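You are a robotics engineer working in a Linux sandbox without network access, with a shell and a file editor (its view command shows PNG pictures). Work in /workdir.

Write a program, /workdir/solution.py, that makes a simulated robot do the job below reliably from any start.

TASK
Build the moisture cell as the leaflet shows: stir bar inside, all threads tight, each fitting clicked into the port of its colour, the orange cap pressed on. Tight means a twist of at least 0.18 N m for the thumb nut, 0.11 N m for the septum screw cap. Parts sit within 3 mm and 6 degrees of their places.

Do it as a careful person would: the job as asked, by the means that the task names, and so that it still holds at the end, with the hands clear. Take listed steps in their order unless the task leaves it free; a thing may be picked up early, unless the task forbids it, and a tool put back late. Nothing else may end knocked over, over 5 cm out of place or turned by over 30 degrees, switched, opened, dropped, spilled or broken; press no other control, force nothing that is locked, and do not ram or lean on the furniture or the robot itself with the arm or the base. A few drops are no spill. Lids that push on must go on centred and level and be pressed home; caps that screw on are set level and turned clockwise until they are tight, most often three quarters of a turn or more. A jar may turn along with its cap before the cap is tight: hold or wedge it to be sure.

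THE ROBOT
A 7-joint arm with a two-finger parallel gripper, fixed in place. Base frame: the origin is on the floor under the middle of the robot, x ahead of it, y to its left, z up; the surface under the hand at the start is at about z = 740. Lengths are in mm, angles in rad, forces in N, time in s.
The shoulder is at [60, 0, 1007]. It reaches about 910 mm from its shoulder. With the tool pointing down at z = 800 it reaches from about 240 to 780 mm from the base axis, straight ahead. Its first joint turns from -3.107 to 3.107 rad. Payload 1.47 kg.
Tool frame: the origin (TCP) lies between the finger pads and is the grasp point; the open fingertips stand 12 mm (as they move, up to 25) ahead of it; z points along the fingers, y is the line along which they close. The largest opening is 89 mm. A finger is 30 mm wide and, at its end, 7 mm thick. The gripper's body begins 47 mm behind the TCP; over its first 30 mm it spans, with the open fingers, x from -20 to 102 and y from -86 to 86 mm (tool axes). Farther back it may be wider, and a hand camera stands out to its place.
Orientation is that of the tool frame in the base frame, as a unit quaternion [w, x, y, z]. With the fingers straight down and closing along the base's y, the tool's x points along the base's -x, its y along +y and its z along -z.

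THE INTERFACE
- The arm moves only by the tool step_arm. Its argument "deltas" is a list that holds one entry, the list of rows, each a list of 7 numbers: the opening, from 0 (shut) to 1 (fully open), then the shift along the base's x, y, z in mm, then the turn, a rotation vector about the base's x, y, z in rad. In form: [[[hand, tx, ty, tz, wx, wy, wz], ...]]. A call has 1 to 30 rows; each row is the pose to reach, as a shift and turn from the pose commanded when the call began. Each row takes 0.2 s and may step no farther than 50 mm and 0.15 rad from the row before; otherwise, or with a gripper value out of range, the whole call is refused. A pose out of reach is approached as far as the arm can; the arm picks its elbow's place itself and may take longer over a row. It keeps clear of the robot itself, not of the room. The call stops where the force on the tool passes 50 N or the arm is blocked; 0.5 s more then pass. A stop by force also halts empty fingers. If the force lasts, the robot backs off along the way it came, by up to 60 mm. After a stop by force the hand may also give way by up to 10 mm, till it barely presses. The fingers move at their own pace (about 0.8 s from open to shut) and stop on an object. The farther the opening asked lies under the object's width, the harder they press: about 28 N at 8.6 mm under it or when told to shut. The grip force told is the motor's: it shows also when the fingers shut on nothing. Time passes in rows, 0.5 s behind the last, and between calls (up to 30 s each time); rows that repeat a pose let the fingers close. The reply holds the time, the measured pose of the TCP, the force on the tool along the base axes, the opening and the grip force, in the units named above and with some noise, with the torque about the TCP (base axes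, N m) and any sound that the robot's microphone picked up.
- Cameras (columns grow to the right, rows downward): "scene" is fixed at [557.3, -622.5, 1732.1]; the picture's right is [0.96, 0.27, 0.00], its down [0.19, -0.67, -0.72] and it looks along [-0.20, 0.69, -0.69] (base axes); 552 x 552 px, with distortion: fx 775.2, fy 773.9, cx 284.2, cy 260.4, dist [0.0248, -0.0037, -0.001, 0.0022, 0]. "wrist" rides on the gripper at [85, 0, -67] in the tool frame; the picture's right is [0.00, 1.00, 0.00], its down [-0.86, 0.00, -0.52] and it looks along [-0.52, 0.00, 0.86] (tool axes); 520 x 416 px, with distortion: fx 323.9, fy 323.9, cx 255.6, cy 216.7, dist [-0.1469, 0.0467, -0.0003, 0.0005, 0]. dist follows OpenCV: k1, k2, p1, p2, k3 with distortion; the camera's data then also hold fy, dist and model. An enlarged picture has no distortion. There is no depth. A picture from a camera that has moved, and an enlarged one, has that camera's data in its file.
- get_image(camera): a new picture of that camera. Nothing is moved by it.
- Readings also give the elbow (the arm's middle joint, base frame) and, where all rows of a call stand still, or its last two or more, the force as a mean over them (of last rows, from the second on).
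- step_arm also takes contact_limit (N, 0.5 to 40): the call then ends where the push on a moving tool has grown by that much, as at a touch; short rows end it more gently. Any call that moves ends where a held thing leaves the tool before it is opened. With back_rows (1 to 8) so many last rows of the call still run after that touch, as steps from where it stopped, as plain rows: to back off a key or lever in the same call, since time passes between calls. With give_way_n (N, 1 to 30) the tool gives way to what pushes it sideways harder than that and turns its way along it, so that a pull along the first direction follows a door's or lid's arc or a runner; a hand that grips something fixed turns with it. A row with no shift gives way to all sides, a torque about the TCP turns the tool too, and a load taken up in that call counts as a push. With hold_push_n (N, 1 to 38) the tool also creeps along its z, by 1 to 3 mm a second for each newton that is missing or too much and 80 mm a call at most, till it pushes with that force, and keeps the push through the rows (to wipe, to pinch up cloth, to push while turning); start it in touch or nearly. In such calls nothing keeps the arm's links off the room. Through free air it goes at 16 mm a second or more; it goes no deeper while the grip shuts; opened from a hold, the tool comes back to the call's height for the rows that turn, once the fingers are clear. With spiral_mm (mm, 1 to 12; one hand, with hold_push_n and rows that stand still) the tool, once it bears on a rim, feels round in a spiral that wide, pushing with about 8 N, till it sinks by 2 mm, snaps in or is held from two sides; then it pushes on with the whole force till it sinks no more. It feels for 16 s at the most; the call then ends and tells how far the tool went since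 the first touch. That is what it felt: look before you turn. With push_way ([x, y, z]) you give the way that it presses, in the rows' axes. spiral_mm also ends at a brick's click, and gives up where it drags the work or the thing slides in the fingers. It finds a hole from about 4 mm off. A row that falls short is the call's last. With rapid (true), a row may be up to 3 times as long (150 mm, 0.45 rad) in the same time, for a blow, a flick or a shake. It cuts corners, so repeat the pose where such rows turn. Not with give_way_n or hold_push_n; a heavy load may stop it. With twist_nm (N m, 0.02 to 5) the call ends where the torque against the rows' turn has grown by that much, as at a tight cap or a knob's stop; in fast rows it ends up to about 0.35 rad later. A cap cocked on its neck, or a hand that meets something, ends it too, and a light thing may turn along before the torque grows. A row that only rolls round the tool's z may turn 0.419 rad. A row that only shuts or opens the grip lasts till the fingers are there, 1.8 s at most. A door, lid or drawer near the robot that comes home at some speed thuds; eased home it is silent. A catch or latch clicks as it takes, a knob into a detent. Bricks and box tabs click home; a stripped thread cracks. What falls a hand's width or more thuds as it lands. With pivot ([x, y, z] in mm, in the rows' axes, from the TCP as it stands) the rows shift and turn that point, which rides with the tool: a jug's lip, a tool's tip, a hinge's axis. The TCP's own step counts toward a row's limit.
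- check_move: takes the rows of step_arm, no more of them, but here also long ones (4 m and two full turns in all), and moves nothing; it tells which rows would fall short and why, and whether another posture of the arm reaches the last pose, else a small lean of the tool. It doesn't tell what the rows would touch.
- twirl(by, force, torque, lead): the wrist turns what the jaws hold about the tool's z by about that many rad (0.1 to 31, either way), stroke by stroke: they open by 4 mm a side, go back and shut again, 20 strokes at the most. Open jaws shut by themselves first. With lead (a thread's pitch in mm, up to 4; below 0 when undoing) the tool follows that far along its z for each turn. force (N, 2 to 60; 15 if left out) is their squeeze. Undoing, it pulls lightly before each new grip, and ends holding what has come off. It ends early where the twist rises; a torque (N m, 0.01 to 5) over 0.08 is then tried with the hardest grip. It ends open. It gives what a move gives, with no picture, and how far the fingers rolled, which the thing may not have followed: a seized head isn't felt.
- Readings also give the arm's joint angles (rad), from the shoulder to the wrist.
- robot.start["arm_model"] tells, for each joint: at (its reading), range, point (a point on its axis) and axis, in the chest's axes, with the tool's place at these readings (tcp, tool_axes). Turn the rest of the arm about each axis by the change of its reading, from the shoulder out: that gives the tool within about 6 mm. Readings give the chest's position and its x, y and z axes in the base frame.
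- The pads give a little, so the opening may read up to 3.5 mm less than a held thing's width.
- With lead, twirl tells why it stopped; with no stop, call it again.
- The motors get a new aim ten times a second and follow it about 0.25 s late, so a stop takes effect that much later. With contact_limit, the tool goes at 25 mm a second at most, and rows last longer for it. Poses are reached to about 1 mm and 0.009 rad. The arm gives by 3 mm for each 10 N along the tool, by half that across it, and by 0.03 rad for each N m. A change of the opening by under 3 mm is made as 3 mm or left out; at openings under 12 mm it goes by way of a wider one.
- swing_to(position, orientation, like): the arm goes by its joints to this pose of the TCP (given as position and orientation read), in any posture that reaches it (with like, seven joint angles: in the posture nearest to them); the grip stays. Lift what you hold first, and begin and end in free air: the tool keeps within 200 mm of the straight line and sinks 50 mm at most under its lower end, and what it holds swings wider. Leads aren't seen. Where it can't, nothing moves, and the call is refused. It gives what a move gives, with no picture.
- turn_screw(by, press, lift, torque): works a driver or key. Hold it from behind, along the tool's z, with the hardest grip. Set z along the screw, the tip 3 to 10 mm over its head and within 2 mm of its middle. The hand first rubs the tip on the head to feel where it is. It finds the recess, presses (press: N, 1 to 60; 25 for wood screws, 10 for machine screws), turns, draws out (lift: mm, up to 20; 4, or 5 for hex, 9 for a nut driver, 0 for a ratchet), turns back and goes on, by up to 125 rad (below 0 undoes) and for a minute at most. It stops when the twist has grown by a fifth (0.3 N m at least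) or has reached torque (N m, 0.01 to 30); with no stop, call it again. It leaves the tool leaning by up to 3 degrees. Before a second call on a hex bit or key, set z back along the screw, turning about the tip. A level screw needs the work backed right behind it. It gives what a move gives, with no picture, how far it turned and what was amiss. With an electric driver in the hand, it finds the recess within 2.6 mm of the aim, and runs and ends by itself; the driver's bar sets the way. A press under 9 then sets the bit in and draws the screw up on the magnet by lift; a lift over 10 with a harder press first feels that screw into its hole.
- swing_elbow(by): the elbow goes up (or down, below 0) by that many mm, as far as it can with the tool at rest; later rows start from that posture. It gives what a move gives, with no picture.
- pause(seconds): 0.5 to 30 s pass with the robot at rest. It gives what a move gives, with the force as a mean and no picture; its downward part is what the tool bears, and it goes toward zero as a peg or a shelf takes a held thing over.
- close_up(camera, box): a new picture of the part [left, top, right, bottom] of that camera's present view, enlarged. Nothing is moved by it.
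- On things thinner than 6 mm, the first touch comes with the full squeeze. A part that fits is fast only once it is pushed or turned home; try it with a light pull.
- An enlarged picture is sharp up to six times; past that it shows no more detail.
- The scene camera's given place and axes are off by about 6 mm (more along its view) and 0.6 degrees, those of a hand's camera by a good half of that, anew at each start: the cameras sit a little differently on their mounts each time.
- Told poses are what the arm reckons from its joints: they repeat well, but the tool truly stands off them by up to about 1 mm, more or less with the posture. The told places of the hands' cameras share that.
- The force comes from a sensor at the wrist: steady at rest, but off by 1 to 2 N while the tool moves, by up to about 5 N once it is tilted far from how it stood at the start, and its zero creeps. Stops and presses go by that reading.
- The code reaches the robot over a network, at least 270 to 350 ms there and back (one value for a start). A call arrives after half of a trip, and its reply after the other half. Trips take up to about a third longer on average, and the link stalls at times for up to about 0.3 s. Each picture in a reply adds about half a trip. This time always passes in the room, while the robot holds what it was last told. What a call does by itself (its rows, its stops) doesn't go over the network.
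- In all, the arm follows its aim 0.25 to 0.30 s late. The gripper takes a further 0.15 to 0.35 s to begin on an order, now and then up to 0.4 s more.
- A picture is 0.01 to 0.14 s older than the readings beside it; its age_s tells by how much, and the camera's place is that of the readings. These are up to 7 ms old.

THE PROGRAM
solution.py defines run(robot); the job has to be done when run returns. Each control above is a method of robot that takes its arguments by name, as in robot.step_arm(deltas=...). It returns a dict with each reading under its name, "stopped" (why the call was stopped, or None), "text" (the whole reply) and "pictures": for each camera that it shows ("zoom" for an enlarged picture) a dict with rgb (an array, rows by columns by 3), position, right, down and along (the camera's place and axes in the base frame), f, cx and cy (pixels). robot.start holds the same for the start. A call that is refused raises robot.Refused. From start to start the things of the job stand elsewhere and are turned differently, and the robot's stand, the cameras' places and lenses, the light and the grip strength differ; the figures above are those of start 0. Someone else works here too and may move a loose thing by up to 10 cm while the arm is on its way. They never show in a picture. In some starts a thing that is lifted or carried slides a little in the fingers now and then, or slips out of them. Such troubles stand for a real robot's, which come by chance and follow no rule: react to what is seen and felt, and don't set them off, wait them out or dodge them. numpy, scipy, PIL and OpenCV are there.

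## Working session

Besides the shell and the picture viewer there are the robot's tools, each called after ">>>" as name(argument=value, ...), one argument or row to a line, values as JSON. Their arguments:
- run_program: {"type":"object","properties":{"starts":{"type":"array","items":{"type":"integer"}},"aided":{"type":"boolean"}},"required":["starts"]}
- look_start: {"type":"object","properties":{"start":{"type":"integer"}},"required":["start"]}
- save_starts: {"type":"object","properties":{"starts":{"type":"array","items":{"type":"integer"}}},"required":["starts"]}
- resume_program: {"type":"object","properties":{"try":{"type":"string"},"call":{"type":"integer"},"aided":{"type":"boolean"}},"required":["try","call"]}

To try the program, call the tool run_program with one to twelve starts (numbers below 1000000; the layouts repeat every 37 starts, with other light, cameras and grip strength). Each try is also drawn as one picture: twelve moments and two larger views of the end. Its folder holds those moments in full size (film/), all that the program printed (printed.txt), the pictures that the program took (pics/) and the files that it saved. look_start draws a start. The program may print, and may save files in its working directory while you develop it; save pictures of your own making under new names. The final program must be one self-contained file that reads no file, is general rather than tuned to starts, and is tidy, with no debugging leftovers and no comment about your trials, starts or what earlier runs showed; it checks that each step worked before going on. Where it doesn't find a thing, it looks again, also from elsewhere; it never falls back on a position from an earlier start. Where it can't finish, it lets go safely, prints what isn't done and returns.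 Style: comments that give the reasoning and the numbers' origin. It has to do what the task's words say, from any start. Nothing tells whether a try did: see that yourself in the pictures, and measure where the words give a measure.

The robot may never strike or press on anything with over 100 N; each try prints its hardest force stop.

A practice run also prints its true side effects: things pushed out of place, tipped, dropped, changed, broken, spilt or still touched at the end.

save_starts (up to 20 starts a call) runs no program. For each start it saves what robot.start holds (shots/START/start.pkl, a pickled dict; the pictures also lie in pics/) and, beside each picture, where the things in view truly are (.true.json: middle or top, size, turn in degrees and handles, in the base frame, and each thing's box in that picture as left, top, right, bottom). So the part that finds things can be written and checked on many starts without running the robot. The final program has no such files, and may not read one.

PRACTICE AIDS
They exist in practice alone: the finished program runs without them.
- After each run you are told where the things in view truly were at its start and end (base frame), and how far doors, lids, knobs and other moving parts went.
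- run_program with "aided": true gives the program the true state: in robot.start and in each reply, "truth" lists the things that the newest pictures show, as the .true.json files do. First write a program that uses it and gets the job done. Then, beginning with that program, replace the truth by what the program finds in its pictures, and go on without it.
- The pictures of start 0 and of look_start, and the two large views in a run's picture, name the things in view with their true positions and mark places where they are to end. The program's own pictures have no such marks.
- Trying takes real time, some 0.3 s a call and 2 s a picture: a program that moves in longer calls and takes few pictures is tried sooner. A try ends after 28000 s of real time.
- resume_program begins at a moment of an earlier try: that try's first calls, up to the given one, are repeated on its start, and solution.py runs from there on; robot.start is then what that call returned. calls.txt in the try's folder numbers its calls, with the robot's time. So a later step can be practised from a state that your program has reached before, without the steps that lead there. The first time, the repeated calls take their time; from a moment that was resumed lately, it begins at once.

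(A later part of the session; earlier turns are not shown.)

```bash
cd /workdir; cat src/85_hands* src/90_build*
```

```text
# ---------------------------------------------------------------- handling

class Hands:
    """Takes parts up, brings them to their places, and presses and screws them home."""

    def __init__(self, eyes):
        self.eyes, self.pilot, self.arm, self.bench = eyes, eyes.pilot, eyes.arm, eyes.bench
        self.hold, self.origin = None, None  # how the carried part is held, and the approach that took it
        self.doubted = set()  # the parts that were once let go again because they looked wrong in the fingers

    @property
    def load(self):
        """The pose of the carried part."""
        return self.arm.pose * self.pilot.seat

    @property
    def holding(self):
        """The pads give by up to 3.5 mm; empty fingers go on to the opening asked, 8 mm or more under the width."""
        return self.arm.width > self.hold.width - 4.5

    def check_hold(self):
        if not self.holding:
            raise Trouble(f'the {self.pilot.carried.kind.name} slipped out of the fingers')

    def feel_down(self, distance, limit=4.0, stride=5.0):
        """Sinks till it has gone so far or the push has grown by the limit; gives how much was left to go."""
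        end = self.arm.pose.p[2] - distance
        self.arm.shift(-UP * distance, stride=stride, contact_limit=limit)
        return self.arm.pose.p[2] - end

    def push(self, force, point, home):
        """Pushes down through a point, harder and harder, till it clicks, the tool has sunk to the height
        `home` or the force is reached; then takes the load off. Side forces would jam a plug, so each step
        also undoes those that it feels."""
        arm = self.arm
        for _ in range(16):
            if arm.heard or arm.pose.p[2] < home or arm.wrench[2] > force - 1.5:
                break
            arm.bear(min(max(arm.wrench[2], 0) + 6, force), point)
        note('pushed', arm.pose.p[2] - home, arm.wrench, arm.heard)
        arm.bear(0, point)

    def feel_round(self):
        """Finds an opening on whose rim the carried part has caught."""
        self.arm.rows(np.zeros((2, 6)), hold_push_n=8, spiral_mm=3, push_way=[0, 0, -1])
        self.arm.bear(0, self.load.p)

    def take(self, thing, hold, taking):
        """Grasps a part after a close look at it. If it has moved, records that and tells so with False."""
        arm, pilot = self.arm, self.pilot
        thing.pose = taking.pose
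        arm.grip(taking.opening)
        tool = thing.pose * hold.tool
        above = tool.shifted(UP * pilot.headroom(tool, 10))
        lookouts = [above.shifted(-tool.axis * back) for back in (30, 15, 0)]
        postures, awkward = arm.linkage.inverse(lookouts, taking.posture)
        k = next((k for k in (0, 1) if awkward[k] < np.inf and pilot.gap(lookouts[k], postures[k]) > 8), 2)
        pilot.travel(lookouts[k], postures[k])
        pose = self.eyes.inspect(thing)
        if pose is None:
            self.eyes.find_again(thing)
            return False
        moved = np.linalg.norm(pose(husk(thing.kind)) - thing.pose(husk(thing.kind)), axis=1).max()
        thing.pose, tool = pose, pose * hold.tool
        if moved > 4 or (moved > 1.2 and np.isinf(source(pilot, thing).tightness([tool], taking.opening)[0])):
            return False
        self.origin = Approach(pose, taking.posture, taking.opening)
        self.close_on(thing, hold, tool, above.p[2] - tool.p[2])
        # The part can have been moved since the close look, and yet have come between the fingers.
        _, share = self.eyes.in_hand(self.eyes.close_up(self.load(husk(thing.kind)), 12, ()))
        if share < 0.35 and thing not in self.doubted:
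            self.doubted.add(thing)
            self.let_go(taking.opening, pose)
            return False
        return True

    def close_on(self, thing, hold, tool, height):
        """Comes down from a height to a tool pose, and shuts the fingers on the part there."""
        arm, tip = self.arm, UP * tips_ahead(hold.width)
        arm.move(tool.shifted(UP * height))
        arm.settle(tool.shifted(UP * height), tip, 0.7)
        left = self.feel_down(arm.pose.p[2] - tool.p[2])
        if left > 2.5:
            raise Trouble(f'the fingers met something on their way to the {thing.kind.name}')
        arm.settle(tool.shifted(UP * max(left, 0)), tip, 0.7)
        arm.grip(max(hold.width - 10, 0) if hold.width > 22 else 0)
        if not -4.5 < arm.width - hold.width < 2:
            arm.grip(self.origin.opening)
            raise Trouble(f'the fingers did not close on the {thing.kind.name}')
        # Shutting has drawn the part into the middle between the pads.
        seat = arm.pose.inverse() * thing.pose
        anchor = hold.tool(tip)
        self.pilot.carried, self.pilot.seat, self.hold = thing, seat.shifted(-EY * seat(anchor)[1]), hold
        thing.pose = None

    def carry(self, placing, height, host=None):
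        """Carries the part to a height over the pose that an approach gives, and looks how it sits in the
        fingers. Gives that pose as the same picture has it, so that the camera's errors cancel."""
        pilot, kind = self.pilot, self.pilot.carried.kind
        tool = (placing.pose * pilot.seat.inverse()).shifted(UP * height)
        (posture,), _ = self.arm.linkage.inverse([tool], placing.posture)
        pilot.travel(tool, posture)
        self.check_hold()
        view = self.eyes.close_up(np.vstack([self.load(husk(kind)), placing.pose(husk(kind))]), 15, (host,))
        seat, share = self.eyes.in_hand(view)
        if share > 0.45:
            # A swing of under 0.025 rad is within the fit's scatter.
            swung = norm(rotvec_of(seat.R @ pilot.seat.R.T)) > 0.025 or kind is LID
            pilot.seat = seat if swung else pilot.seat.shifted(seat(kind.middle) - pilot.seat(kind.middle))
        if host is None or kind is LID:  # the lid hides the studs
            return placing.pose
        view.screens.append((kind.solids, self.load))
        return placing.pose.shifted(self.eyes.sight(host, view))

    def aim(self, goal, height, point=(0, 0, 0)):
        """Brings a point of the carried part exactly over its goal."""
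        tool = goal.shifted(UP * height) * self.pilot.seat.inverse()
        if self.arm.move(tool, 15):
            raise Trouble(f'the hand was stopped with the {self.pilot.carried.kind.name} in it')
        self.arm.settle(tool, self.pilot.seat(point), 0.3)
        self.arm.tare()

    def left(self, goal):
        """How far the carried part still stands over its goal."""
        self.check_hold()
        return self.load.p[2] - goal.p[2]

    def let_go(self, opening, pose):
        """Opens the fingers on a part that then rests in a pose, and rises clear of it."""
        thing, self.pilot.carried = self.pilot.carried, None
        thing.pose = pose
        self.arm.grip(opening)
        self.rise()

    def rise(self):
        if self.arm.shift(UP * max(40, self.pilot.headroom(self.arm.pose, 24))):
            raise Trouble('the hand met something on its way up')

    def set_down(self, placing):
        """Sets the carried part on the bench, or back into the stand that it came from."""
        points = placing.pose(husk(self.pilot.carried.kind))
        entry = next((lift for lift in range(0, 80, 4) if self.bench.room(points + UP * lift, 0) > 0), 0)
        self.carry(placing, entry + 25)
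        self.aim(placing.pose, entry + 6)
        self.feel_down(entry + 9, stride=2.5)
        self.let_go(placing.opening, placing.pose)

    def press(self, thing, pose):
        """Presses a part home from above with the shut fingertips: harder than the pads' friction would allow."""
        arm, kind = self.arm, thing.kind
        site = Site(self.pilot, kind, pose, (thing,), (0,))
        tips = UP * (kind.height + tips_ahead(0))
        holds = [Hold(tool_down(tips + EX * aside, 0), 0, 0) for aside in (0, 4, -4, 7, -7)]
        hold, coming = next(((hold, coming) for hold in holds if (coming := site.approach(hold)).pose), (None, None))
        if hold is None:
            raise Trouble(f'there is no room to press on the {kind.name}')
        arm.grip(0)
        above = (coming.pose * hold.tool).shifted(UP * 16)
        self.pilot.travel(above, arm.linkage.inverse([above], coming.posture)[0][0])
        arm.settle(above, UP * tips_ahead(0), 0.7)
        arm.tare()
        self.feel_down(19, stride=2.5)
        # The stiffest push fits take 45 N, and the robot stops itself at 50.
        self.push(45, pose(UP * kind.height), above.p[2] - 19)
        self.rise()

    def twirl(self, angle, lead, torque):
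        """Turns a threaded part clockwise; gives how far, and whether the twist rose to the torque."""
        reply = self.arm.call('twirl', by=angle, force=15, torque=torque, lead=lead)
        self.arm.opening = self.arm.width + 0.3
        return abs(reply['fingers rolled']), 'torque asked' in (reply['stopped'] or '')


# ---------------------------------------------------------------- the leaflet's steps

class Step:
    """A part, its seat in the frame of the thing that takes it, and how far it travels inside that thing.

    rim: the height over its seat at which the close fit begins, if that is less than the entry.
    thread: pitch in mm and the twist to ask for in N m. snaps: it clicks home under a push."""

    def __init__(self, thing, host, seat, entry, rim=None, thread=None, snaps=False):
        self.thing, self.host, self.seat, self.entry, self.rim = thing, host, seat, entry, rim or entry
        self.thread, self.snaps = thread, snaps
        self.inserted = False  # the part stands at or over its seat, with the hand off it
        self.fast = False  # it has been heard to click, or felt to be tight
        self.pressed_again = False

    @property
    def goal(self):
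        return self.host.pose * self.seat


def leaflet_steps(bench):
    base, part = bench.base, bench.part
    glass, lid, tube = part(GLASS), part(LID), part(TUBE)
    nuts = [thing for thing in bench.parts if thing.kind is NUT]

    def plug(kind, colour):
        length = kind.grip[1]
        return Step(part(kind), lid, Pose(PORTS[colour] + UP * (PORT_TOP - length)), length, PLUG_LENGTH, snaps=True)

    # The twists are 1.4 times those that count as tight, to allow for the sensor and the pads' give.
    return [Step(glass, base, Pose(UP * (BASE_TOP - BASE_SINK)), 10.5),
            # The fingers reach no deeper into the glass than to 26 mm over its foot.
            Step(part(BAR), glass, Pose([-BAR.middle[2], 0, 26], turn(EY * math.pi / 2)), 50),
            Step(part(RING), glass, Pose(UP * (GLASS.height - 9)), 9),
            Step(lid, base, Pose(UP * (STUD_SHOULDER - BASE_SINK)), 19.5),
            *(Step(nut, base, Pose(stud + UP * (STUD_SHOULDER + LID_TOP - BASE_SINK)), 9.5, thread=(1.0, 0.25))
              for nut, stud in zip(nuts, STUDS)),
            Step(part(SEPTUM), lid, Pose(UP * (NECK_TOP - 8)), 8),
            Step(part(SCREW_CAP), lid, Pose(UP * (NECK_TOP - 9)), 18, 9.5, (2.0, 0.16)),
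            plug(TUBE, 'orange'),
            Step(part(SIEVE), tube, Pose(UP * 20), 45.5),
            Step(part(CAP), tube, Pose(UP * 57), 20, 9, snaps=True),
            plug(DOSER, 'blue'), plug(ELECTRODE, 'black'), plug(STOPPER, 'yellow'), plug(DRAIN, 'green')]


class Build:
    """Goes through the steps, checks each, and mends what goes wrong."""

    def __init__(self, robot):
        self.arm = Arm(robot)
        self.bench = Bench(self.arm.linkage.shoulder)
        self.pilot = Pilot(self.arm, self.bench)
        self.eyes = Eyes(self.pilot)
        self.hands = Hands(self.eyes)
        self.to_do = leaflet_steps(self.bench)

    def build(self):
        self.persist(self.eyes.get_bearings, 3)
        while self.to_do:
            step = self.to_do[0]
            if step.thing.kind in (GLASS, LID):
                self.clear_site()
            self.persist(lambda: self.carry_out(step), 7)
            self.to_do.pop(0)
            note('DONE', step.thing.kind.name)

    def persist(self, action, attempts):
        """Tries an action till it goes through, each time with an empty hand."""
        for left in reversed(range(attempts)):
            try:
                self.empty_hand()
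                return action()
            except Trouble as trouble:
                if not left:
                    raise
                print(f'Trying again: {trouble}.')
                note('TROUBLE', trouble)

    def empty_hand(self):
        """Puts a part that is still held back where it came from, or notes where it was lost."""
        hands, thing = self.hands, self.pilot.carried
        if thing:
            self.arm.grip(self.arm.opening)
            if hands.holding:
                hands.set_down(hands.origin)
            else:
                pose, self.pilot.carried = hands.load, None
                self.eyes.lost[thing] = pose(thing.kind.middle)

    def clear_site(self):
        """Moves away the parts that the hand could no longer get at when their turn comes."""
        bench, poses, hemmed_in = self.bench, {step.thing: step.thing.pose for step in self.to_do}, []
        for step in self.to_do:
            thing = step.thing
            if (thing.pose and step is not self.to_do[0] and BASE.hull.distance(bench.base.pose.local(thing.middle)) < 110
                    and thing.kind.rests[0] != 'racked' and thing.kind.radius < 20
                    and not any(ways_out(self.pilot, thing, rest, 1.0) for rest in parking_rests(thing))):
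                hemmed_in.append(thing)
            thing.pose = step.goal
        for thing, pose in poses.items():
            thing.pose = pose
        for thing in hemmed_in:
            # What can't be moved now is tried again in its turn.
            with contextlib.suppress(Trouble):
                self.persist(lambda: self.park(thing), 2)

    def park(self, thing):
        """Moves a part to the open bench."""
        note('park', thing.kind.name)
        for _ in range(3):
            if thing.pose is None:
                self.eyes.find_again(thing)
            plan = parking(self.pilot, self.eyes.finder, thing)
            if plan is None:
                raise Trouble(f'the fingers can not get at the {thing.kind.name}')
            if self.hands.take(thing, *plan[1:]):
                return self.hands.set_down(plan[0])
        raise Trouble(f'the {thing.kind.name} was never where it had been seen')

    def fetch(self, step):
        """Takes a part in a hold with which it can be built in, by way of the open bench if need be."""
        thing, kind = step.thing, step.thing.kind
        # The fingers go inside the glass, with the bar and with the ring.
        end = destination(self.pilot, thing, step.goal, (step.host,) if step.host.kind is GLASS else ())
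        for _ in range(5):
            if thing.pose is None:
                self.eyes.find_again(thing)
            plan = best_hold(holds_for(kind, thing.pose, step.goal), source(self.pilot, thing), end)
            note('plan', kind.name, plan and (plan[0].cost, plan[1].cost, plan[0].tool.axis, plan[0].tool(UP * tips_ahead(plan[0].width))))
            if plan is None:
                self.park(thing)
            elif self.hands.take(thing, *plan):
                return end.approach(plan[0])
        raise Trouble(f'the {kind.name} could not be taken')

    def carry_out(self, step):
        thing = step.thing
        # A part that slipped out over its place may have fallen into it.
        if thing in self.eyes.lost and norm((self.eyes.lost[thing] - step.goal(thing.kind.middle))[:2]) < 30:
            self.look_at(step)
        if not step.inserted:
            self.insert(step)
        if step.thread and not step.fast:
            self.tighten(step)
        if step.snaps and not step.fast:
            self.arm.heard = ''
            self.hands.press(thing, step.goal)
            step.fast = bool(self.arm.heard)
        height = self.look_at(step)
        if height is None:
            raise Trouble(f'the {thing.kind.name} is not at its place')
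        if height > 2.5:
            # A push fit is pressed once more before it is taken out and put in afresh.
            step.inserted, step.fast = step.snaps and not step.pressed_again, False
            step.pressed_again = step.inserted
            raise Trouble(f'the {thing.kind.name} stands {height:.0f} mm over its seat')

    def look_at(self, step):
        """Looks for a part at its place and records what is seen; gives its height over its seat, or None."""
        thing, goal, eyes = step.thing, step.goal, self.eyes
        thing.pose, heights = goal, []
        if thing.kind is BAR:
            thing.pose = eyes.bar_in_glass(step.host)
            heights = [0.0] if thing.pose else []
        else:
            # Bad news is believed only when further looks bear it out.
            for _ in eyes.stations_round(thing, goal):
                if pose := eyes.on_cell(thing, goal, step.host):
                    heights.append(pose.p[2] - goal.p[2])
                    if heights[-1] < 2:
                        break
            if heights and min(heights) > 2.5:
                thing.pose = goal.shifted(UP * min(heights))
        step.inserted = bool(heights)
        if heights:
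            eyes.lost.pop(thing, None)
        else:
            thing.pose, step.fast = None, False
            eyes.lost.setdefault(thing, goal(thing.kind.middle))
        return min(heights, default=None)

    def insert(self, step):
        """Brings a part to its place and takes it as far home as the hold allows."""
        hands, kind = self.hands, step.thing.kind
        placing = self.fetch(step)
        self.arm.heard, step.fast = '', False
        for _ in range(3):
            goal = hands.carry(placing, step.entry + 15, step.host)
            if self.lower(step, goal):
                break
        else:
            raise Trouble(f'the {kind.name} does not go in')
        if step.thread:
            self.start_thread(step, goal)
        else:
            step.fast = step.snaps and bool(self.arm.heard)
            step.inserted = True
            hands.let_go(placing.opening, step.goal)

    def lower(self, step, goal):
        """Lowers the carried part into its place; tells whether it went in. If not, it is lifted out again."""
        arm, hands = self.arm, self.hands
        hands.aim(goal, step.entry + 3)
        if step.thing.kind is BAR:
            return hands.feel_down(hands.left(goal)) < 15
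        if step.entry > step.rim + 20 and hands.feel_down(step.entry - step.rim) < 3:
            # A thin tail goes in first, with room to spare; it is the plug that needs the aim.
            hands.aim(goal, step.rim + 3, UP * (step.entry - step.rim))
        # Threads and the ramps of clicks begin well over the seat, but past the rim.
        past_rim = step.rim - 1.3
        enough = past_rim if step.thread else past_rim - 2 if step.snaps else 2.0
        for second_try in (False, True):
            if second_try:
                hands.feel_round()
                note('spiral', hands.left(goal), arm.wrench, arm.heard)
            hands.feel_down(hands.left(goal) + 2, stride=2.5 if step.rim < 30 else 3.5)
            left = hands.left(goal)
            note('touch', left, arm.wrench)
            if left < past_rim and not step.thread and (step.snaps or left > 1):
                # The pads' friction bears 26 N; if the tool sinks past the seat, the part slides in them.
                hands.push(26 if step.snaps else 8, goal.p, arm.pose.p[2] - left + (-2.5 if step.snaps else 1))
            if hands.left(goal) < enough:
                return True
        # A part that sticks is in after all; pulling harder would lift what it sticks in.
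        return bool(arm.shift(UP * (step.entry + 3 - hands.left(goal)), stride=5, contact_limit=6))

    def start_thread(self, step, goal):
        """Gives a nut or cap its first turn with the grip that brought it, so that it can't tip on its thread."""
        left, (pitch, torque) = self.hands.left(goal), step.thread
        step.thing.pose, self.pilot.carried, step.inserted = goal, None, True
        rolled, _ = self.hands.twirl(2 * math.pi, pitch, torque)
        self.run_down(step, goal, left - rolled * pitch / (2 * math.pi))

    def run_down(self, step, goal, left):
        """Turns a threaded part that stands between the open fingers, `left` mm over its seat, till it is tight."""
        arm, kind, (pitch, torque) = self.arm, step.thing.kind, step.thread
        for _ in range(5):
            # The part may have slid in the fingers on its way, so each round begins with the pads well down on it.
            tips = kind.grip[1] + 1.5 + max(left, 0)
            arm.settle(Pose(goal(UP * (tips + tips_ahead(kind.grip[0]))), arm.pose.R), within=0.6)
            rolled, step.fast = self.hands.twirl(20, pitch, torque)
            left -= rolled * pitch / (2 * math.pi)
            note('twirled', left, step.fast)
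            if step.fast:
                break
        self.hands.rise()
        if not step.fast:
            raise Trouble(f'the {kind.name} did not get tight')

    def tighten(self, step):
        """Comes back to a threaded part that stands on its thread."""
        arm, kind, goal = self.arm, step.thing.kind, step.goal
        left = self.look_at(step)
        if left is None:
            raise Trouble(f'the {kind.name} is not at its place')
        hold = holds_for(kind, goal, goal)[0]
        coming = destination(self.pilot, step.thing, goal).approach(hold)
        if coming.pose is None:
            raise Trouble(f'there is no room to turn the {kind.name}')
        arm.grip(coming.opening)
        above = (coming.pose * hold.tool).shifted(UP * (max(left, 0) + 25))
        self.pilot.travel(above, arm.linkage.inverse([above], coming.posture)[0][0])
        if self.hands.feel_down(25) > 2.5:
            raise Trouble(f'the fingers met something on their way to the {kind.name}')
        self.run_down(step, goal, left)

    def withdraw(self):
        """Leaves the hand empty, open and well above the bench."""
        for _ in range(2):
            with contextlib.suppress(Trouble):
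                self.empty_hand()
        with contextlib.suppress(Trouble):
            self.arm.shift(UP * self.pilot.headroom(self.arm.pose, 39))
            if not self.pilot.carried:
                self.arm.grip(FULL_OPEN)


def run(robot):
    build = Build(robot)
    try:
        build.build()
        print('The moisture cell is built.')
    except Trouble as trouble:
        print(f'Stopped: {trouble}. Not done: ' + ', '.join(step.thing.kind.name for step in build.to_do) + '.')
    build.withdraw()
```

```bash
cd /workdir; cat src/20_vision*; cd dev; ls; cat build.py hook.py y1.py y3.py dry.py ed.py lg.sh
```

```text
# ---------------------------------------------------------------- pictures and model fitting

# Hue (degrees), saturation and brightness of the kit's colours, with the bench taken as neutral and 1.
ANY = (-999, 999)
SHADES = {'red': ((-12, 12), (0.4, 1), (0.4, 9)), 'brick': ((0, 18), (0.4, 1), (0.4, 9)),
          'orange': ((13, 34), (0.5, 1), (0.5, 9)), 'tan': ((22, 44), (0.18, 0.72), (0.45, 9)),
          'yellow': ((42, 62), (0.55, 1), (0.5, 9)), 'green': ((110, 155), (0.35, 1), (0.25, 9)),
          'blue': ((205, 245), (0.4, 1), (0.25, 9)), 'black': (ANY, (0, 0.4), (0, 0.78)),
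          'grey': (ANY, (0, 0.16), (0.45, 1.7)), 'light': (ANY, (0, 0.16), (0.9, 9)),
          'pale': (ANY, (0, 0.16), (1.15, 9)), 'white': (ANY, (0, 0.16), (1.3, 9)),
          'dim': (ANY, (0, 0.3), (0.3, 1.15)), 'dark': (ANY, (0, 0.4), (0, 0.9))}


class View:
    """One picture with its camera, as told and as corrected."""

    def __init__(self, picture):
        self.rgb = np.asarray(picture['rgb'], np.float32)
        self.size = np.array(self.rgb.shape[1::-1])
        self.focal = np.array([picture['f'], picture.get('fy', picture['f'])])
        self.centre = np.array([picture['cx'], picture['cy']])
        self.lens = np.array(picture.get('dist', np.zeros(5)), float)
        axes = np.column_stack([picture['right'], picture['down'], picture['along']])
        self.told = Pose(picture['position'], Rotation.from_matrix(axes).as_matrix())
        self.camera = self.told
        self.tool = None
        self.fingers = []  # the robot's own fingers and
        self.screens = []  # whatever else may stand in the way, each as (solids, pose)
        self.bench_colour = np.median(self.rgb.reshape(-1, 3), axis=0)
        self.maps = {}

    @property
    def eye(self):
        return self.camera.p

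    def project(self, points, camera=None):
        q = (camera or self.camera).local(points)
        depth = np.maximum(q[..., 2], 1e-3)
        x, y = np.clip(q[..., 0] / depth, -1.6, 1.6), np.clip(q[..., 1] / depth, -1.6, 1.6)
        k1, k2, p1, p2, k3 = self.lens
        r2 = x * x + y * y
        radial = 1 + r2 * (k1 + r2 * (k2 + r2 * k3))
        bent = np.stack([x * radial + 2 * p1 * x * y + p2 * (r2 + 2 * x * x),
                         y * radial + p1 * (r2 + 2 * y * y) + 2 * p2 * x * y], -1)
        return bent * self.focal + self.centre

    def at_height(self, pixel, z):
        """Where the ray through a pixel meets the level z."""
        K = np.array([[self.focal[0], 0, self.centre[0]], [0, self.focal[1], self.centre[1]], [0, 0, 1]])
        x, y = cv2.undistortPoints(np.array([[pixel]], float), K, self.lens)[0, 0]
        ray = self.camera.R @ [x, y, 1]
        return self.eye + ray * (z - self.eye[2]) / ray[2]

    def scale(self, point):
        """Pixels per mm at a point."""
        return self.focal[0] / max(self.camera.local(point)[2], 1.0)

    def shows(self, pixels, border=2):
        return ((pixels >= border) & (pixels < self.size - 1 - border)).all(-1)

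    def sees(self, points, border=2):
        """Which points are in the picture with nothing in their way."""
        seen = self.shows(self.project(points), border)
        for solids, pose in self.fingers + self.screens:
            if seen.any():
                seen[seen] = ~hidden(pose.local(points[seen]), pose.local(self.eye), solids)
        return seen

    def covered(self, things, margin=0.0):
        """A mask of the pixels that things, as (solids, pose), take up with a margin in mm."""
        mask = np.zeros(self.rgb.shape[:2], np.uint8)
        for solids, pose in things:
            for solid in solids:
                points = pose(solid.edges(pose.local(self.eye), 8)[0])
                points = points[self.camera.local(points)[:, 2] > 15]
                if len(points) > 2:
                    rim = cv2.convexHull(np.round(self.project(points)).astype(np.int32))
                    cv2.fillConvexPoly(mask, rim, 1)
                    cv2.polylines(mask, [rim], True, 1, 1 + min(60, round(2 * margin * self.scale(points.mean(0)))))
        return mask > 0

    def balance(self, things):
        """Finds the bench's colour over the picture: a smooth surface through the pixels between things."""
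        free = ~self.covered(self.fingers + things, 4)[::6, ::6]
        if free.mean() < 0.05:
            return
        v, u = np.mgrid[-1:1:self.size[1] * 1j, -1:1:self.size[0] * 1j]
        terms = np.stack([np.ones_like(u), u, v, u * u, u * v, v * v], -1)
        known, seen = terms[::6, ::6][free], np.log(cv2.blur(self.rgb, (5, 5))[::6, ::6][free] + 1)
        miss = seen - np.median(seen, axis=0)
        for tolerance in (0.2, 0.12, 0.08):
            weighted = known.T / (1 + (miss ** 2).mean(1) / tolerance ** 2) ** 2
            surface = np.linalg.solve(weighted @ known + np.diag([0, 1, 1, 3, 3, 3]), weighted @ seen)
            miss = seen - known @ surface
        self.bench_colour = np.exp(terms @ surface)
        self.maps.clear()

    def shrunk(self, image, shrink):
        return cv2.resize(image, None, fx=1 / shrink, fy=1 / shrink, interpolation=cv2.INTER_AREA)

    def hsv(self, shrink):
        if ('hsv', shrink) not in self.maps:
            ratio = self.shrunk((self.rgb / self.bench_colour).astype(np.float32), shrink)
            hsv = cv2.cvtColor(cv2.GaussianBlur(ratio, (0, 0), 0.6), cv2.COLOR_RGB2HSV)
            hsv[..., 0] -= 360 * (hsv[..., 0] > 300)
            self.maps['hsv', shrink] = hsv
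        return self.maps['hsv', shrink]

    def shade(self, colour, shrink=1):
        """How well (0 to 1) each pixel has a colour."""
        if (colour, shrink) not in self.maps:
            (low, high), hsv = np.transpose(SHADES[colour]), self.hsv(shrink)
            outside = np.maximum(low - hsv, hsv - high) / [6, 0.12, 0.2]
            self.maps[colour, shrink] = np.clip(1 - outside, 0, 1).prod(-1).astype(np.float32)
        return self.maps[colour, shrink]

    def slopes(self, shrink):
        """For eight directions, how clearly (0 to 1) an edge with that normal passes each pixel."""
        if shrink not in self.maps:
            smooth = cv2.GaussianBlur(toned(self.shrunk(self.rgb, shrink)), (0, 0), 0.9)
            gx, gy = (cv2.Sobel(smooth, cv2.CV_32F, dx, 1 - dx) / 3 for dx in (1, 0))
            raw = [np.sqrt(((gx * math.cos(a) + gy * math.sin(a)) ** 2).mean(-1))
                   for a in np.arange(8) * math.pi / 8]
            # Taking off the crosswise slope discounts print, grain and edges that run another way.
            clean = [np.maximum(raw[k] - raw[(k + 4) % 8] - 1, 0) for k in range(8)]
            self.maps[shrink] = np.array([m / (m + 9) for m in clean], np.float32)
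        return self.maps[shrink]

    def sample(self, pixels):
        return cv2.remap(self.rgb, pixels.astype(np.float32), None, cv2.INTER_LINEAR, borderMode=cv2.BORDER_REPLICATE)

    def normals(self, points, tangents):
        """Pixels of edge points and the unit normals of the edges there."""
        pixels = self.project(points)
        along = unit(self.project(points + 0.1 * tangents) - pixels)
        return pixels, np.column_stack([-along[:, 1], along[:, 0]])


def toned(rgb):
    """Square-root tone scale: edges between two dark faces count nearly as much as bright ones."""
    return np.sqrt(np.maximum(rgb, 0) + 12) * 22


def find_edges(view, pixels, normals, reach):
    """The strongest near colour step along each normal: its offset in pixels and its height."""
    steps = np.arange(-math.ceil(reach) - 4, math.ceil(reach) + 4.1, 0.5)
    along = normals[:, ::-1] * [1, -1]
    line = pixels[:, None] + steps[None, :, None] * normals[:, None]
    profile = toned(sum(view.sample(line + k * along[:, None]) for k in (-2, -1, 0, 1, 2)) / 5)
    slope = ndimage.gaussian_filter1d(profile, 2.0, axis=1, order=1, mode='nearest')
    strength = np.sqrt((slope ** 2).mean(-1)) * 6
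    mid, before, after = strength[:, 1:-1], strength[:, :-2], strength[:, 2:]
    offsets = steps[1:-1]
    peak = (mid >= before) & (mid > after) & (np.abs(offsets) <= reach)
    best = np.argmax(peak * np.sqrt(mid) * np.exp(-(offsets / reach) ** 2), axis=1)
    k = np.arange(len(best))
    a, b, c = before[k, best], mid[k, best], after[k, best]
    fine = np.clip(0.25 * (a - c) / np.minimum(a - 2 * b + c, -1e-6), -0.25, 0.25)
    return offsets[best] + fine, b * peak[k, best]


def match_edges(view, solids, pose, reach_mm):
    """Pairs the visible model edges with the picture's: own points, found pixels, normals, weights."""
    scale = view.scale(pose.p)
    points, tangents = outline(solids, pose, view.eye, max(0.9, 4 / scale))
    pixels, normals = view.normals(pose(points), tangents @ pose.R.T)
    keep = view.sees(pose(points), 4)
    points, pixels, normals = points[keep], pixels[keep], normals[keep]
    if not len(points):
        return points, pixels, normals, np.zeros(0)
    offsets, strength = find_edges(view, pixels, normals, max(reach_mm * scale, 1.8))
    # Grain gives steps of about 3 on this tone scale; true edges give 10 and more.
    return points, pixels + offsets[:, None] * normals, normals, np.clip((strength - 4) / 14, 0, 1)


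def solve(misfit, x, weights, softness, stiffness):
    """Gauss-Newton with Cauchy weights; `stiffness` ties each unknown weakly to zero."""
    for _ in range(4):
        r = misfit(x)
        J = np.column_stack([(misfit(x + 1e-4 * e) - r) / 1e-4 for e in np.eye(len(x))])
        w = weights / (1 + (r / softness) ** 2)
        A = J.T @ (J * w[:, None]) + np.diag(stiffness)
        x = x - np.linalg.solve(A, J.T @ (w * r) + stiffness * x)
    return x


def nudged(pose, freedom, x, about):
    """The pose after moving by x along the freedoms: rows of (shift in mm, turn in rad about `about`)."""
    move = x @ freedom
    return pose.turned(turn(move[3:]), about).shifted(move[:3])


def freedoms(shifts=(), turns=()):
    """Turns are scaled to 1/30 rad a unit, so that a unit moves a part's edge by about 1 mm."""
    return np.array([[*s, 0, 0, 0] for s in shifts] + [[0, 0, 0, *np.divide(t, 30)] for t in turns], float)


def middle_of(solids):
    corners = np.vstack([solid.corners() for solid in solids])
    return (corners.min(0) + corners.max(0)) / 2


def fit(views, solids, pose, freedom, reaches=(1.5, 0.8, 0.4, 0.3), stiffness=0.002):
    """Moves a model along its freedoms till its edges lie on those of the pictures.

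    Gives the pose and the share of the model's edges that the pictures bear out."""
    start, about = pose, pose(middle_of(solids))
    x = np.zeros(len(freedom))
    stiffness = np.broadcast_to(stiffness, x.shape)
    for reach in reaches:
        pairs = [match_edges(view, solids, pose, reach) for view in views]
        weights = np.concatenate([pair[3] for pair in pairs])
        if weights.sum() < 6:
            return start, 0.0
        scales = [view.scale(about) for view in views]

        def misfit(y):
            moved = nudged(start, freedom, y, about)
            return np.concatenate([((view.project(moved(points)) - found) * normals).sum(1) / scale
                                   for view, scale, (points, found, normals, _) in zip(views, scales, pairs)])

        pixel = np.concatenate([np.full(len(pair[3]), 1 / scale) for pair, scale in zip(pairs, scales)])
        x = solve(misfit, x, weights, np.maximum(reach / 3, 0.5 * pixel), stiffness)
        pose = nudged(start, freedom, x, about)
    close = np.abs(misfit(x)) < np.maximum(0.25, 0.9 * pixel)
    return pose, float((close * np.minimum(weights * 3, 1)).mean())


def sweep(view, solids, skin, pose, radius, grain):
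    """Slides a model over a picture, up to `radius` mm either way in steps of about `grain`.

    Gives the best shift in pixels, its score (0 to 1) and the share of the model that is in sight. The
    score is the clearness of the edges under the outline, lessened where the skin's colours are wrong."""
    scale = view.scale(pose(middle_of(solids)))
    shrink = max(1, int(scale * grain + 0.3))
    n = math.ceil(radius * scale / shrink)

    def mean_of(maps, pixels):
        total = np.zeros((2 * n + 1, 2 * n + 1), np.float32)
        for image, (u, v) in zip(maps, np.round((pixels + 0.5) / shrink - 0.5).astype(int).tolist()):
            left, top = max(u - n, 0), max(v - n, 0)
            patch = image[top:v + n + 1, left:u + n + 1]
            top, left = top - v + n, left - u + n
            total[top:top + patch.shape[0], left:left + patch.shape[1]] += patch
        return total / len(pixels)

    points, tangents = outline(solids, pose, view.eye, max(1.5, 2.5 * shrink / scale))
    seen = view.sees(pose(points))
    if seen.sum() < 8:
        return np.zeros(2), 0.0, 0.0
    share = seen.mean()
    pixels, normals = view.normals(pose(points[seen]), tangents[seen] @ pose.R.T)
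    ways = np.round(np.arctan2(normals[:, 1], normals[:, 0]) * 8 / math.pi).astype(int) % 8
    score = mean_of([view.slopes(shrink)[way] for way in ways], pixels)
    if skin:
        colours, spots = skin
        seen = view.sees(pose(spots)) & ~hidden(spots, pose.local(view.eye), solids)
        if not seen.any():
            return np.zeros(2), 0.0, 0.0
        score *= mean_of([view.shade(colour, shrink) for colour in colours[seen]], view.project(pose(spots[seen]))) ** 2
    v, u = np.unravel_index(np.argmax(score), score.shape)
    return np.array([u - n, v - n], float) * shrink, float(score[v, u]), share


def search(view, solids, skin, poses, radius, grain=0.5):
    """The best of some poses after sliding each on its level, and its score."""
    best, best_score = poses[0], 0.0
    for pose in poses:
        shift, score, share = sweep(view, solids, skin, pose, radius, grain)
        score *= min(1, share / 0.6)  # a thing that is mostly out of sight proves little
        if score > best_score:
            middle = pose(middle_of(solids))
            best = pose.shifted(view.at_height(view.project(middle) + shift, middle[2]) - middle)
            best_score = score
    return best, best_score


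def evidence(views, solids, skin, pose, slack=1.5):
    """How well all views that have a thing in sight bear its pose out (0 to 1)."""
    scores, shares = np.transpose([sweep(view, solids, skin, pose, slack, slack / 2)[1:] for view in views])
    return float(scores @ shares ** 2 / max(shares @ shares, 0.4))
P0.pkl
P1.pkl
P2.pkl
P3.pkl
bases.pkl
build.py
c1.py
c2.py
cal.pkl
dry.py
e1.py
e2.py
e3.py
ed.py
hook.py
k1.py
lay.py
lay2.py
lg.sh
m1.py
m2.py
m2h.py
m3.py
m4.py
m5.py
m6.py
metro.py
mkworlds.py
mont.py
ov.py
rect.py
t1.py
t10.py
t11.py
t2.py
t3.py
t4.py
t5.py
t6.py
t7.py
t8.py
t9.py
tools.py
w.py
worlds
x1.py
x2.py
x_lib.py
y1.py
y2.py
y3.py
import sys, glob
out=''.join(open(f).read() for f in sorted(glob.glob('/workdir/src/*.py')))
for f in sys.argv[1:]: out+='\n\n'+open('/workdir/dev/'+f+'.py').read()
open('/workdir/solution.py','w').write(out)
print(len(out.splitlines()),'lines')
# ---- development hooks
import pickle, time, os, traceback
np.set_printoptions(precision=2, suppress=True, linewidth=220)
LOG=open('log.txt','w',buffering=1)
def log(*a): print(*a,file=LOG)
DEV={'n':0,'pics':0,'truth':None,'t0':time.time()}
_call=Arm.call
def _logged(self, control, **k):
    DEV['n']+=1
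    t=time.time()
    try: r=_call(self,control,**k)
    except Trouble as e:
        DEV['n']-=1; log(DEV['n'],control,'REFUSED',e); raise
    if r.get('truth'): DEV['truth']=r['truth']
    if control in('get_image','close_up'):
        P=dict(list(r['pictures'].values())[0]); P['width']=self.width; P['truth']=r.get('truth'); P['q']=self.reading['joint angles']; P['tcp']=self.reading['position']
        pickle.dump(P,open('p%03d.pkl'%DEV['n'],'wb'))
        log(DEV['n'],control,r.get('position'))
    elif 'position' in r:
        a={x:y for x,y in k.items() if x not in('deltas','position','orientation','like')}
        if 'deltas' in k: a=(len(k['deltas'][0]),np.array(k['deltas'][0][-1]),a)
        extra=[l for l in r['text'].splitlines() if l.split(':')[0] not in ('t','position','orientation','wrist_force','mean force','torque','width','grip_force','joint angles','elbow','chest position','chest axes',"joints allow a turn about the tool's z of")]
        log(DEV['n'],control,a,'t',r['t'],'p',r['position'],'F',r.get('mean force',r['wrist_force']),'T',r['torque'],'w',r['width'],r['grip_force'],*(['q',r['joint angles'],'dq %.2f'%np.abs(np.array(k['like'])-r['joint angles']).max()] if 'like' in k else []),*extra,'%.1fs'%(time.time()-t))
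    return r
Arm.call=_logged
class Proxy:
    def __init__(s,robot,start): s._r=robot; s.start=start
    def __getattr__(s,k): return getattr(s._r,k)
def resumed_arm(robot,folder):
    arm=Arm(Proxy(robot,pickle.load(open('/workdir/runs/%s/start.pkl'%folder,'rb'))))
    if 'position' in robot.start: arm.reading=robot.start
    else: arm.call('pause',seconds=0.5)
    return arm

def note(*a,show=None):
    if a[0]=='DONE': done_hook(a[1])
    log('#',*[round(x,2) if isinstance(x,float) else x for x in a])
    if show:
        view,solids,pose=show
        f='o%03d.png'%DEV['n']
        im=cv2.imread(f) if os.path.exists(f) else np.ascontiguousarray(view.rgb[...,::-1].clip(0,255).astype(np.uint8))
        P,T=outline(solids,pose,view.eye,4/view.scale(pose.p)); P=P[view.sees(pose(P))]
        for u in view.project(pose(P)): cv2.circle(im,(int(u[0]*8),int(u[1]*8)),5,(0,255,0),-1,cv2.LINE_AA,3)
        cv2.imwrite(f,im)
NAMES={'cell stir bar':'stir bar','cell lid':'lid','platinum electrode':'electrode','drying tube cap':'orange cap'}
def truth_of(thing,bench):
    T=[t for t in DEV['truth'] or [] if NAMES.get(t['name'],t['name'])==thing.kind.name]
    return [(bench.base.pose.local(t['centre']),t['tilt'],t['yaw']) for t in T]
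def save_state(job,tag):
    b=job.bench; every=[b.base,b.leaflet]+b.stands+b.parts
    pickle.dump(dict(poses=[(t.pose and (t.pose.p,t.pose.R),0) for t in every],todo=len(job.to_do),level=b.level,mount=(job.arm.mount.p,job.arm.mount.R),area=job.eyes.finder.area,colour=job.eyes.bench_colour,opening=job.arm.opening,start=DEV['start'],n=DEV['n']),open('state_%s.pkl'%tag,'wb'))
    log('=== STATE',tag,'call',DEV['n'])
def load_state(job,S):
    b=job.bench; every=[b.base,b.leaflet]+b.stands+b.parts
    for t,(p,f) in zip(every,S['poses']): t.pose=p and Pose(*p)
    b.level=S['level']; job.arm.mount=Pose(*S['mount']); job.eyes.finder.area=S['area']; job.eyes.bench_colour=S['colour']; job.arm.opening=S['opening']; DEV['n']=S['n']
SKIP=(); RESUME=None
def done_hook(name):
    j=DEV['job']
    if DEV['truth']: log('truth',[(t['name'],j.bench.base.pose.local(t['centre']),t['tilt']) for t in DEV['truth'] if NAMES.get(t['name'],t['name'])==name])
    save_state(j,'%02d'%(15-len(j.to_do)))
_gb=Eyes.get_bearings
def _gb2(self):
    if not RESUME: _gb(self); self.arm.shift(UP*1); save_state(DEV['job'],'00')
Eyes.get_bearings=_gb2
_co=Build.carry_out
def _co2(self,step):
    if step.thing.kind not in SKIP: _co(self,step)
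Build.carry_out=_co2
_bi=Build.__init__
def _bi2(self,robot):
    S=RESUME and pickle.load(open('/workdir/runs/%s.pkl'%RESUME,'rb'))
    DEV['start']=S['start'] if S else robot.start; DEV['job']=self
    _bi(self,Proxy(robot,DEV['start']))
    if S:
        load_state(self,S); self.to_do=self.to_do[15-S['todo']:]
        if 'position' in robot.start: self.arm.reading=robot.start
        else: self.arm.call('pause',seconds=0.5); DEV['n']=S['n']+1
Build.__init__=_bi2
_run=run
def run(robot):
    try: _run(robot)
    except Exception:
        log(traceback.format_exc()); raise
    log('END',time.time()-DEV['t0'])
SKIP=(BAR,NUT,SEPTUM,SCREW_CAP)
_pe=Build.persist
def _pe2(self,action,attempts):
    try: return _pe(self,action,min(attempts,2))
    except Trouble as e:
        if attempts!=7: raise
        log('# GAVE UP',e)
Build.persist=_pe2
# dry run of the whole build with a kinematic stand-in for the robot
from tools import *
import copy, traceback
OUT=[]
def note(*a,show=None):
    if a[0] in('TROUBLE','park','drag'): OUT.append(' '.join(map(str,a)))
    if a[0]=='plan' and a[2] and VERB: OUT.append('%s %.1f+%.1f'%(a[1][:3]+a[1][-3:],a[2][0],a[2][1]))
VERB=0
load_src(globals())
cal=pk('cal.pkl')
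class Fake:
    class Refused(Exception): pass
    def __init__(s,start):
        s.start=start; s.L=Linkage(start); s.q=np.array(start['joint angles']); s.pose=s.L.pose(s.q); s.w=88.7; s.n=0; s.heard=''
    def reply(s,stopped=None,**k):
        x,y,z,w=Rotation.from_matrix(s.pose.R).as_quat(); s.n+=1; h,s.heard=s.heard,''
        return dict({'position':s.pose.p.tolist(),'orientation':[w,x,y,z],'joint angles':s.q.tolist(),'width':s.w,'wrist_force':[0,0,0],'torque':[0,0,0],'stopped':stopped,'text':h},**k)
    def step_arm(s,deltas,**o):
        rows=np.array(deltas[0]); assert len(rows)<=30
        d=np.diff(np.vstack([np.zeros(6),rows[:,1:]]),axis=0); assert np.linalg.norm(d[:,:3],axis=1).max()<=50 and np.linalg.norm(d[:,3:],axis=1).max()<=.15
        p0=s.pose
        for r in rows[[len(rows)//2,-1]]:
            want=Pose(p0.p+r[1:4],turn(r[4:])@p0.R); (q,),(c,)=s.L.inverse([want],s.q)
            if c==np.inf:
                e=norm(s.L.pose(q).p-want.p)
                if e>2: OUT.append('SHORT %s by %.0f'%(s.B.to_do[0].thing.kind.name if s.B.to_do else '',e)); want=s.L.pose(q)
            s.q,s.pose=q,want
        w=rows[-1,0]*89
        if s.grasp and w<s.grasp: w=s.grasp
        else: s.grasp=0
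        s.w=w
        return s.reply()
    grasp=0
    def swing_to(s,position,orientation,like): s.q=np.array(like); s.pose=s.L.pose(s.q); return s.reply()
    def twirl(s,by,**k): s.w=s.B.hands.hold.width+12; s.grasp=0; return s.reply('torque asked' if by>10 else None,**{'fingers rolled':by})
class V: screens=[]
Eyes.close_up=lambda s,*a:V()
Eyes.inspect=lambda s,t:t.pose
Eyes.in_hand=lambda s,v:(s.pilot.seat,1)
Eyes.sight=lambda s,h,v:np.zeros(3)
Eyes.on_cell=lambda s,t,g,h:g
def _bar(s,g):
    floor=g.pose(UP*8)
    if not s.pilot.go_to_any([s.arm.viewpoint(floor,250,s.arm.pose.yaw+a,.54) for a in (0,.5,-.5,1,-1)]): OUT.append('nobarview')
    return upright(floor)*Pose(-EX*12.5,turn(EY*math.pi/2))
Eyes.bar_in_glass=_bar
def _push(s,f,p,home):
    if f>30 or s.arm.robot.snap: s.arm.heard="snap"
Hands.push=_push
_co=Hands.close_on
def _co2(s,thing,hold,tool,h):
    r=s.arm.robot; g=s.arm.grip
    def grip(o): r.grasp=hold.width; g(o)
    s.arm.grip=grip
    try: _co(s,thing,hold,tool,h)
    finally: s.arm.grip=g
Hands.close_on=_co2
def world(i):
    f=f'/workdir/dev/worlds/{i}.pkl'
    S=pk(f); return S
def dry(i,seed=None):
    S=world(i); r=Fake(S['start']); B=Build(r); r.B=B; r.snap=0; b=B.bench
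    def gb():
        B.arm.mount=Pose(*S['mount']); b.level=S['level']; B.eyes.finder.area=S['area']
        for t,p in zip([b.base,b.leaflet]+b.stands+b.parts,S['poses']): t.pose=p and Pose(*p)
        if seed is not None: shuffle(B,np.random.default_rng(seed))
    B.eyes.get_bearings=gb
    OUT.clear(); t=time.time()
    try: B.build(); B.withdraw(); res='ok'
    except Trouble as e: res='FAIL %s'%e
    except Exception: res=traceback.format_exc()
    print(i,seed,res,r.n,'calls %.0fs'%(time.time()-t),'|','; '.join(OUT),flush=True)
    return B
def shuffle(B,rng):
    b=B.bench; base=b.base.pose; sh=B.arm.linkage.shoulder
    loose=[t for t in b.parts if t.kind.rests[0]!='racked']; old={t:t.pose for t in loose}
    for t in loose: t.pose=None
    for t in sorted(loose,key=lambda t:-t.kind.radius):
        rest='lying' if t.kind in (BAR,TUBE,STOPPER) else 'upright'
        while True:
            p=base([rng.uniform(-420,420),rng.uniform(-165,130),0]); pose=b.resting(t.kind,rest,p,rng.uniform(0,6.3))
            if 300<norm((p-sh)[:2])<735 and B.eyes.finder.inside(p)>t.kind.radius+10 and b.room(pose(husk(t.kind)),0)>14: break
        t.pose=pose
if __name__=='__main__':
    VERB='-v' in sys.argv
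    for a in sys.argv[1:]:
        if a!='-v': i,_,s=a.partition(':'); dry(int(i),int(s) if s else None)
def sub(f,a,b,n=1):
    p='/workdir/src/'+f; s=open(p).read(); assert s.count(a)>=1,(f,a); assert n!=1 or s.count(a)==1,(f,a,s.count(a)); open(p,'w').write(s.replace(a,b))
def between(f,a,b,new):
    p='/workdir/src/'+f; s=open(p).read(); i=s.index(a); j=s.index(b,i) if b else len(s); open(p,'w').write(s[:i]+new+s[j:])
GEO,VIS,KIT,ARM,BEN,FIN,GRA,EYE,HAN,BUI='10_geometry.py 20_vision.py 30_kit.py 40_arm.py 50_bench.py 60_finding.py 70_grasps.py 80_eyes.py 85_hands.py 90_build.py'.split()
#!/bin/bash
# lg.sh folder from-pattern to-pattern
sed -n "/$2/,/$3/p" /workdir/runs/$1/log.txt | sed 's/ q \[[^]]*\]//; s/ [0-9.]*s$//; s/step_arm //; s/array//g; s/np.float64//g; s/  */ /g; s/, -\?0\. *,/,0,/g; s/, -\?0\. *,/,0,/g; s/the force on the tool changed by as much as was asked/LIMIT/; s/contact_limit/cl/'
```

```bash
cd /workdir; cat runs/01[1-4]*/log.txt | grep -o "heard[^']*" | sed 's/ [0-9.]*s$//' | sed 's/[0-9.]\+/N/g' | sort | uniq -c; echo; cat runs/01[1-4]*/log.txt | grep -o "stopped[^']*" | sed 's/ [0-9.]*s$//' | sed 's/[0-9.]\+/N/g' | cut -c1-200 | sort | uniq -c; grep -h "^# pushed" runs/014*/log.txt | cut -c1-170
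```

```text
     77 heard: snap
      3 heard: snap stopped in row N: the force on the tool changed by as much as was asked; the commanded pose now lies on the row
      4 heard: snap stops so far: N

      6 stopped in row N: it sank and bears again, or is held from two sides; the commanded pose is now the measured one
      1 stopped in row N: the arm was blocked; the commanded pose is now the measured one
    223 stopped in row N: the force on the tool changed by as much as was asked; the commanded pose now lies on the row
      1 stopped on its way
      1 stopped: the held thing left the tool; the commanded pose is now the measured one
     16 stopped: the twist at the wrist rose to the torque asked for
# pushed -0.15 [ 1.5   2.3   2.2   0.15 -0.06  0.02] 
# pushed 2.32 [ 0.9   0.6  17.9   0.4   0.36  0.01] heard: snap
# pushed 2.83 [-0.2  -0.1   7.2  -0.04  0.    0.01] 
# pushed 1.23 [-0.9  -1.9   7.4  -0.18  0.09  0.  ] 
# pushed 43.67 [ 0.    0.4   6.9   0.14  0.   -0.01] 
# pushed 42.25 [ 0.2   0.1   6.9   0.2  -0.02 -0.01] 
# pushed 42.72 [ 0.1  -0.2   7.8   0.1   0.01  0.  ] 
# pushed 41.64 [ 0.5   0.6   7.4   0.11 -0.02 -0.01] 
# pushed 2.05 [ 0.   -0.8   9.1   0.    0.06  0.  ] 
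# pushed 5.43 [ 0.8   0.9  22.6  -0.01  0.03  0.02] heard: snap
# pushed 6.3 [ 0.5  -0.5  45.1  -0.03 -0.04  0.01] 
# pushed 2.7 [-1.3  -1.4  19.   -0.    0.02  0.  ] heard: snap
# pushed 2.6 [-0.3   0.1  23.7   0.01 -0.11 -0.02] heard: snap
# pushed 6.53 [-0.3  -0.4  25.3   0.54 -0.01 -0.02] 
# pushed 2.9 [ 1.1   1.   24.    0.04 -0.1   0.  ] heard: snap
# pushed 2.25 [ 2.8   1.9  22.1   0.12 -0.09  0.  ] heard: snap
# pushed 2.51 [ 1.5   1.6   7.3   0.15  0.   -0.03] heard: snap
# pushed 2.01 [-0.1   0.    7.    0.06  0.    0.  ] 
# pushed 1.12 [-0.3  -1.    9.   -0.06  0.   -0.01] 
# pushed 1.39 [-0.4  -0.4   6.6  -0.03 -0.04  0.  ] 
# pushed 6.9 [ 1.8   0.4  17.2  -0.01 -0.04  0.  ] heard: snap
# pushed 6.67 [ 0.4   0.   45.1  -0.05  0.1   0.02] 
# pushed 2.62 [ 0.1   0.6  24.7   0.02 -0.08  0.  ] heard: snap
# pushed 2.81 [ 0.9  -0.3  18.5   0.04 -0.01  0.  ] heard: snap
# pushed 3.5 [ 4.2   2.   17.3   0.47 -0.3  -0.06] heard: snap
# pushed 2.08 [-0.9  -0.5  25.2  -0.01  0.03  0.  ] heard: snap
# pushed 3.8 [ 1.3   0.2   7.2   0.13 -0.02 -0.02] 
# pushed 3.3 [1.8  0.4  7.   0.08 0.08 0.01] 
# pushed 3.4 [ 1.1  -0.2   7.3   0.12  0.01 -0.03] 
# pushed 3.43 [ 1.7   0.2   6.9  -0.04  0.12  0.  ] 
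# pushed 3.66 [ 3.1   0.7   6.6  -0.08 -0.36  0.04] heard: snap
# pushed 1.83 [-0.4   1.    7.3  -0.04 -0.01  0.01] 
# pushed 1.02 [-0.4  -0.5   7.5  -0.03  0.06  0.01] 
# pushed 2.08 [-0.3  -0.1   7.6  -0.03  0.03 -0.01] 
# pushed 0.98 [ 0.8  -1.1   7.3  -0.02 -0.02  0.  ] 
# pushed 1.19 [ 0.2   0.3   7.    0.05 -0.02  0.02] 
# pushed -0.0 [-0.5  -1.5   7.1  -0.11  0.01  0.  ] 
# pushed 5.5 [ 0.9   0.5  22.9   0.03 -0.04  0.01] heard: snap
# pushed 6.69 [-0.1  -0.7  44.4  -0.13  0.02  0.02] 
# pushed 2.53 [-0.2  -0.1  12.3   0.04 -0.05  0.  ] heard: snap
# pushed 1.69 [ 0.7   0.2  24.7   0.03  0.06  0.01] heard: snap
# pushed 2.27 [ 2.4   2.9  16.4   0.5  -0.14 -0.08] heard: snap
# pushed 2.46 [-1.1  -1.7  24.3  -0.01  0.02  0.02] heard: snap
# pushed 3.16 [ 2.2   1.8  16.3   0.36  0.18 -0.08] heard: snap
# pushed 1.23 [-0.2  -0.1   8.   -0.03  0.02  0.  ] 
# pushed 0.13 [-0.6   0.    9.    0.01  0.03 -0.01] 
# pushed 6.25 [-0.1  -0.2  25.   -0.08  0.01  0.01] heard: snap
# pushed 5.88 [-0.6 -1.  45.6  0.   0.   0. ] 
# pushed 3.0 [ 0.1  -0.3  12.4   0.01  0.    0.  ] heard: snap
# pushed 2.34 [-1.   -0.2  22.8   0.11 -0.12  0.01] heard: snap
# pushed 2.82 [ 1.1   0.2  15.5   0.31 -0.08 -0.05] heard: snap
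# pushed 2.42 [-0.3  -0.7  18.9   0.03 -0.03 -0.01] heard: snap
# pushed 2.68 [ 0.4   1.4   7.1  -0.04  0.03 -0.02] 
# pushed 0.22 [ 0.1  -0.6   9.6   0.01 -0.05  0.05] 
# pushed -0.07 [-0.4   1.    6.9  -0.02 -0.04 -0.04] 
# pushed 3.82 [ 1.8   0.6   9.7  -0.11 -0.2   0.05] heard: snap
# pushed 1.78 [-0.2  -0.8   9.2  -0.07  0.07 -0.01] 
# pushed 0.18 [-0.2  -0.9   7.2  -0.12  0.04  0.  ] 
# pushed 6.36 [ 0.9   0.5  17.9  -0.01 -0.02  0.01] heard: snap
# pushed 8.05 [ 0.2   0.9  44.5  -0.02  0.03  0.  ] 
# pushed 2.34 [-2.1   0.3  24.9   0.07 -0.09 -0.01] heard: snap
# pushed 2.8 [ 0.    0.8  21.    0.13 -0.04 -0.01] heard: snap
# pushed 6.75 [ 0.    0.2  25.9   0.59  0.16  0.07] 
# pushed 4.35 [ 0.8   0.9  26.    0.02  0.01  0.01] heard: snap
# pushed 2.27 [ 0.4  -0.7  24.5  -0.03  0.02  0.04] heard: snap
# pushed 3.54 [ 2.4   2.5  11.5   0.38  0.1  -0.09] heard: snap
# pushed 1.73 [ 0.   -0.1   9.   -0.04 -0.01  0.  ] 
# pushed 0.73 [-0.6  -0.6   7.4   0.    0.03 -0.01] 
# pushed 0.95 [-1.4  -1.2   6.8  -0.04  0.05  0.02] 
# pushed 1.93 [ 0.   -0.8   9.2  -0.02  0.04  0.  ] 
# pushed 0.64 [-1.7  -1.2   7.6   0.04  0.16 -0.01] 
# pushed 6.53 [ 0.3   0.2  19.3  -0.04  0.01 -0.02] heard: snap
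# pushed 6.24 [-0.4  -0.4  45.6  -0.22  0.05  0.01] 
# pushed 2.58 [-1.    0.1  22.2   0.2  -0.03  0.01] heard: snap
# pushed 2.67 [-0.3  -0.8  24.9   0.03  0.01  0.  ] heard: snap
# pushed 6.76 [ 0.9  -0.4  25.5   0.42 -0.14 -0.01] 
# pushed 2.84 [-0.2   0.6  26.8   0.09 -0.06  0.01] heard: snap
# pushed 2.27 [ 2.8   1.9  20.2   0.12 -0.03  0.01] heard: snap
```

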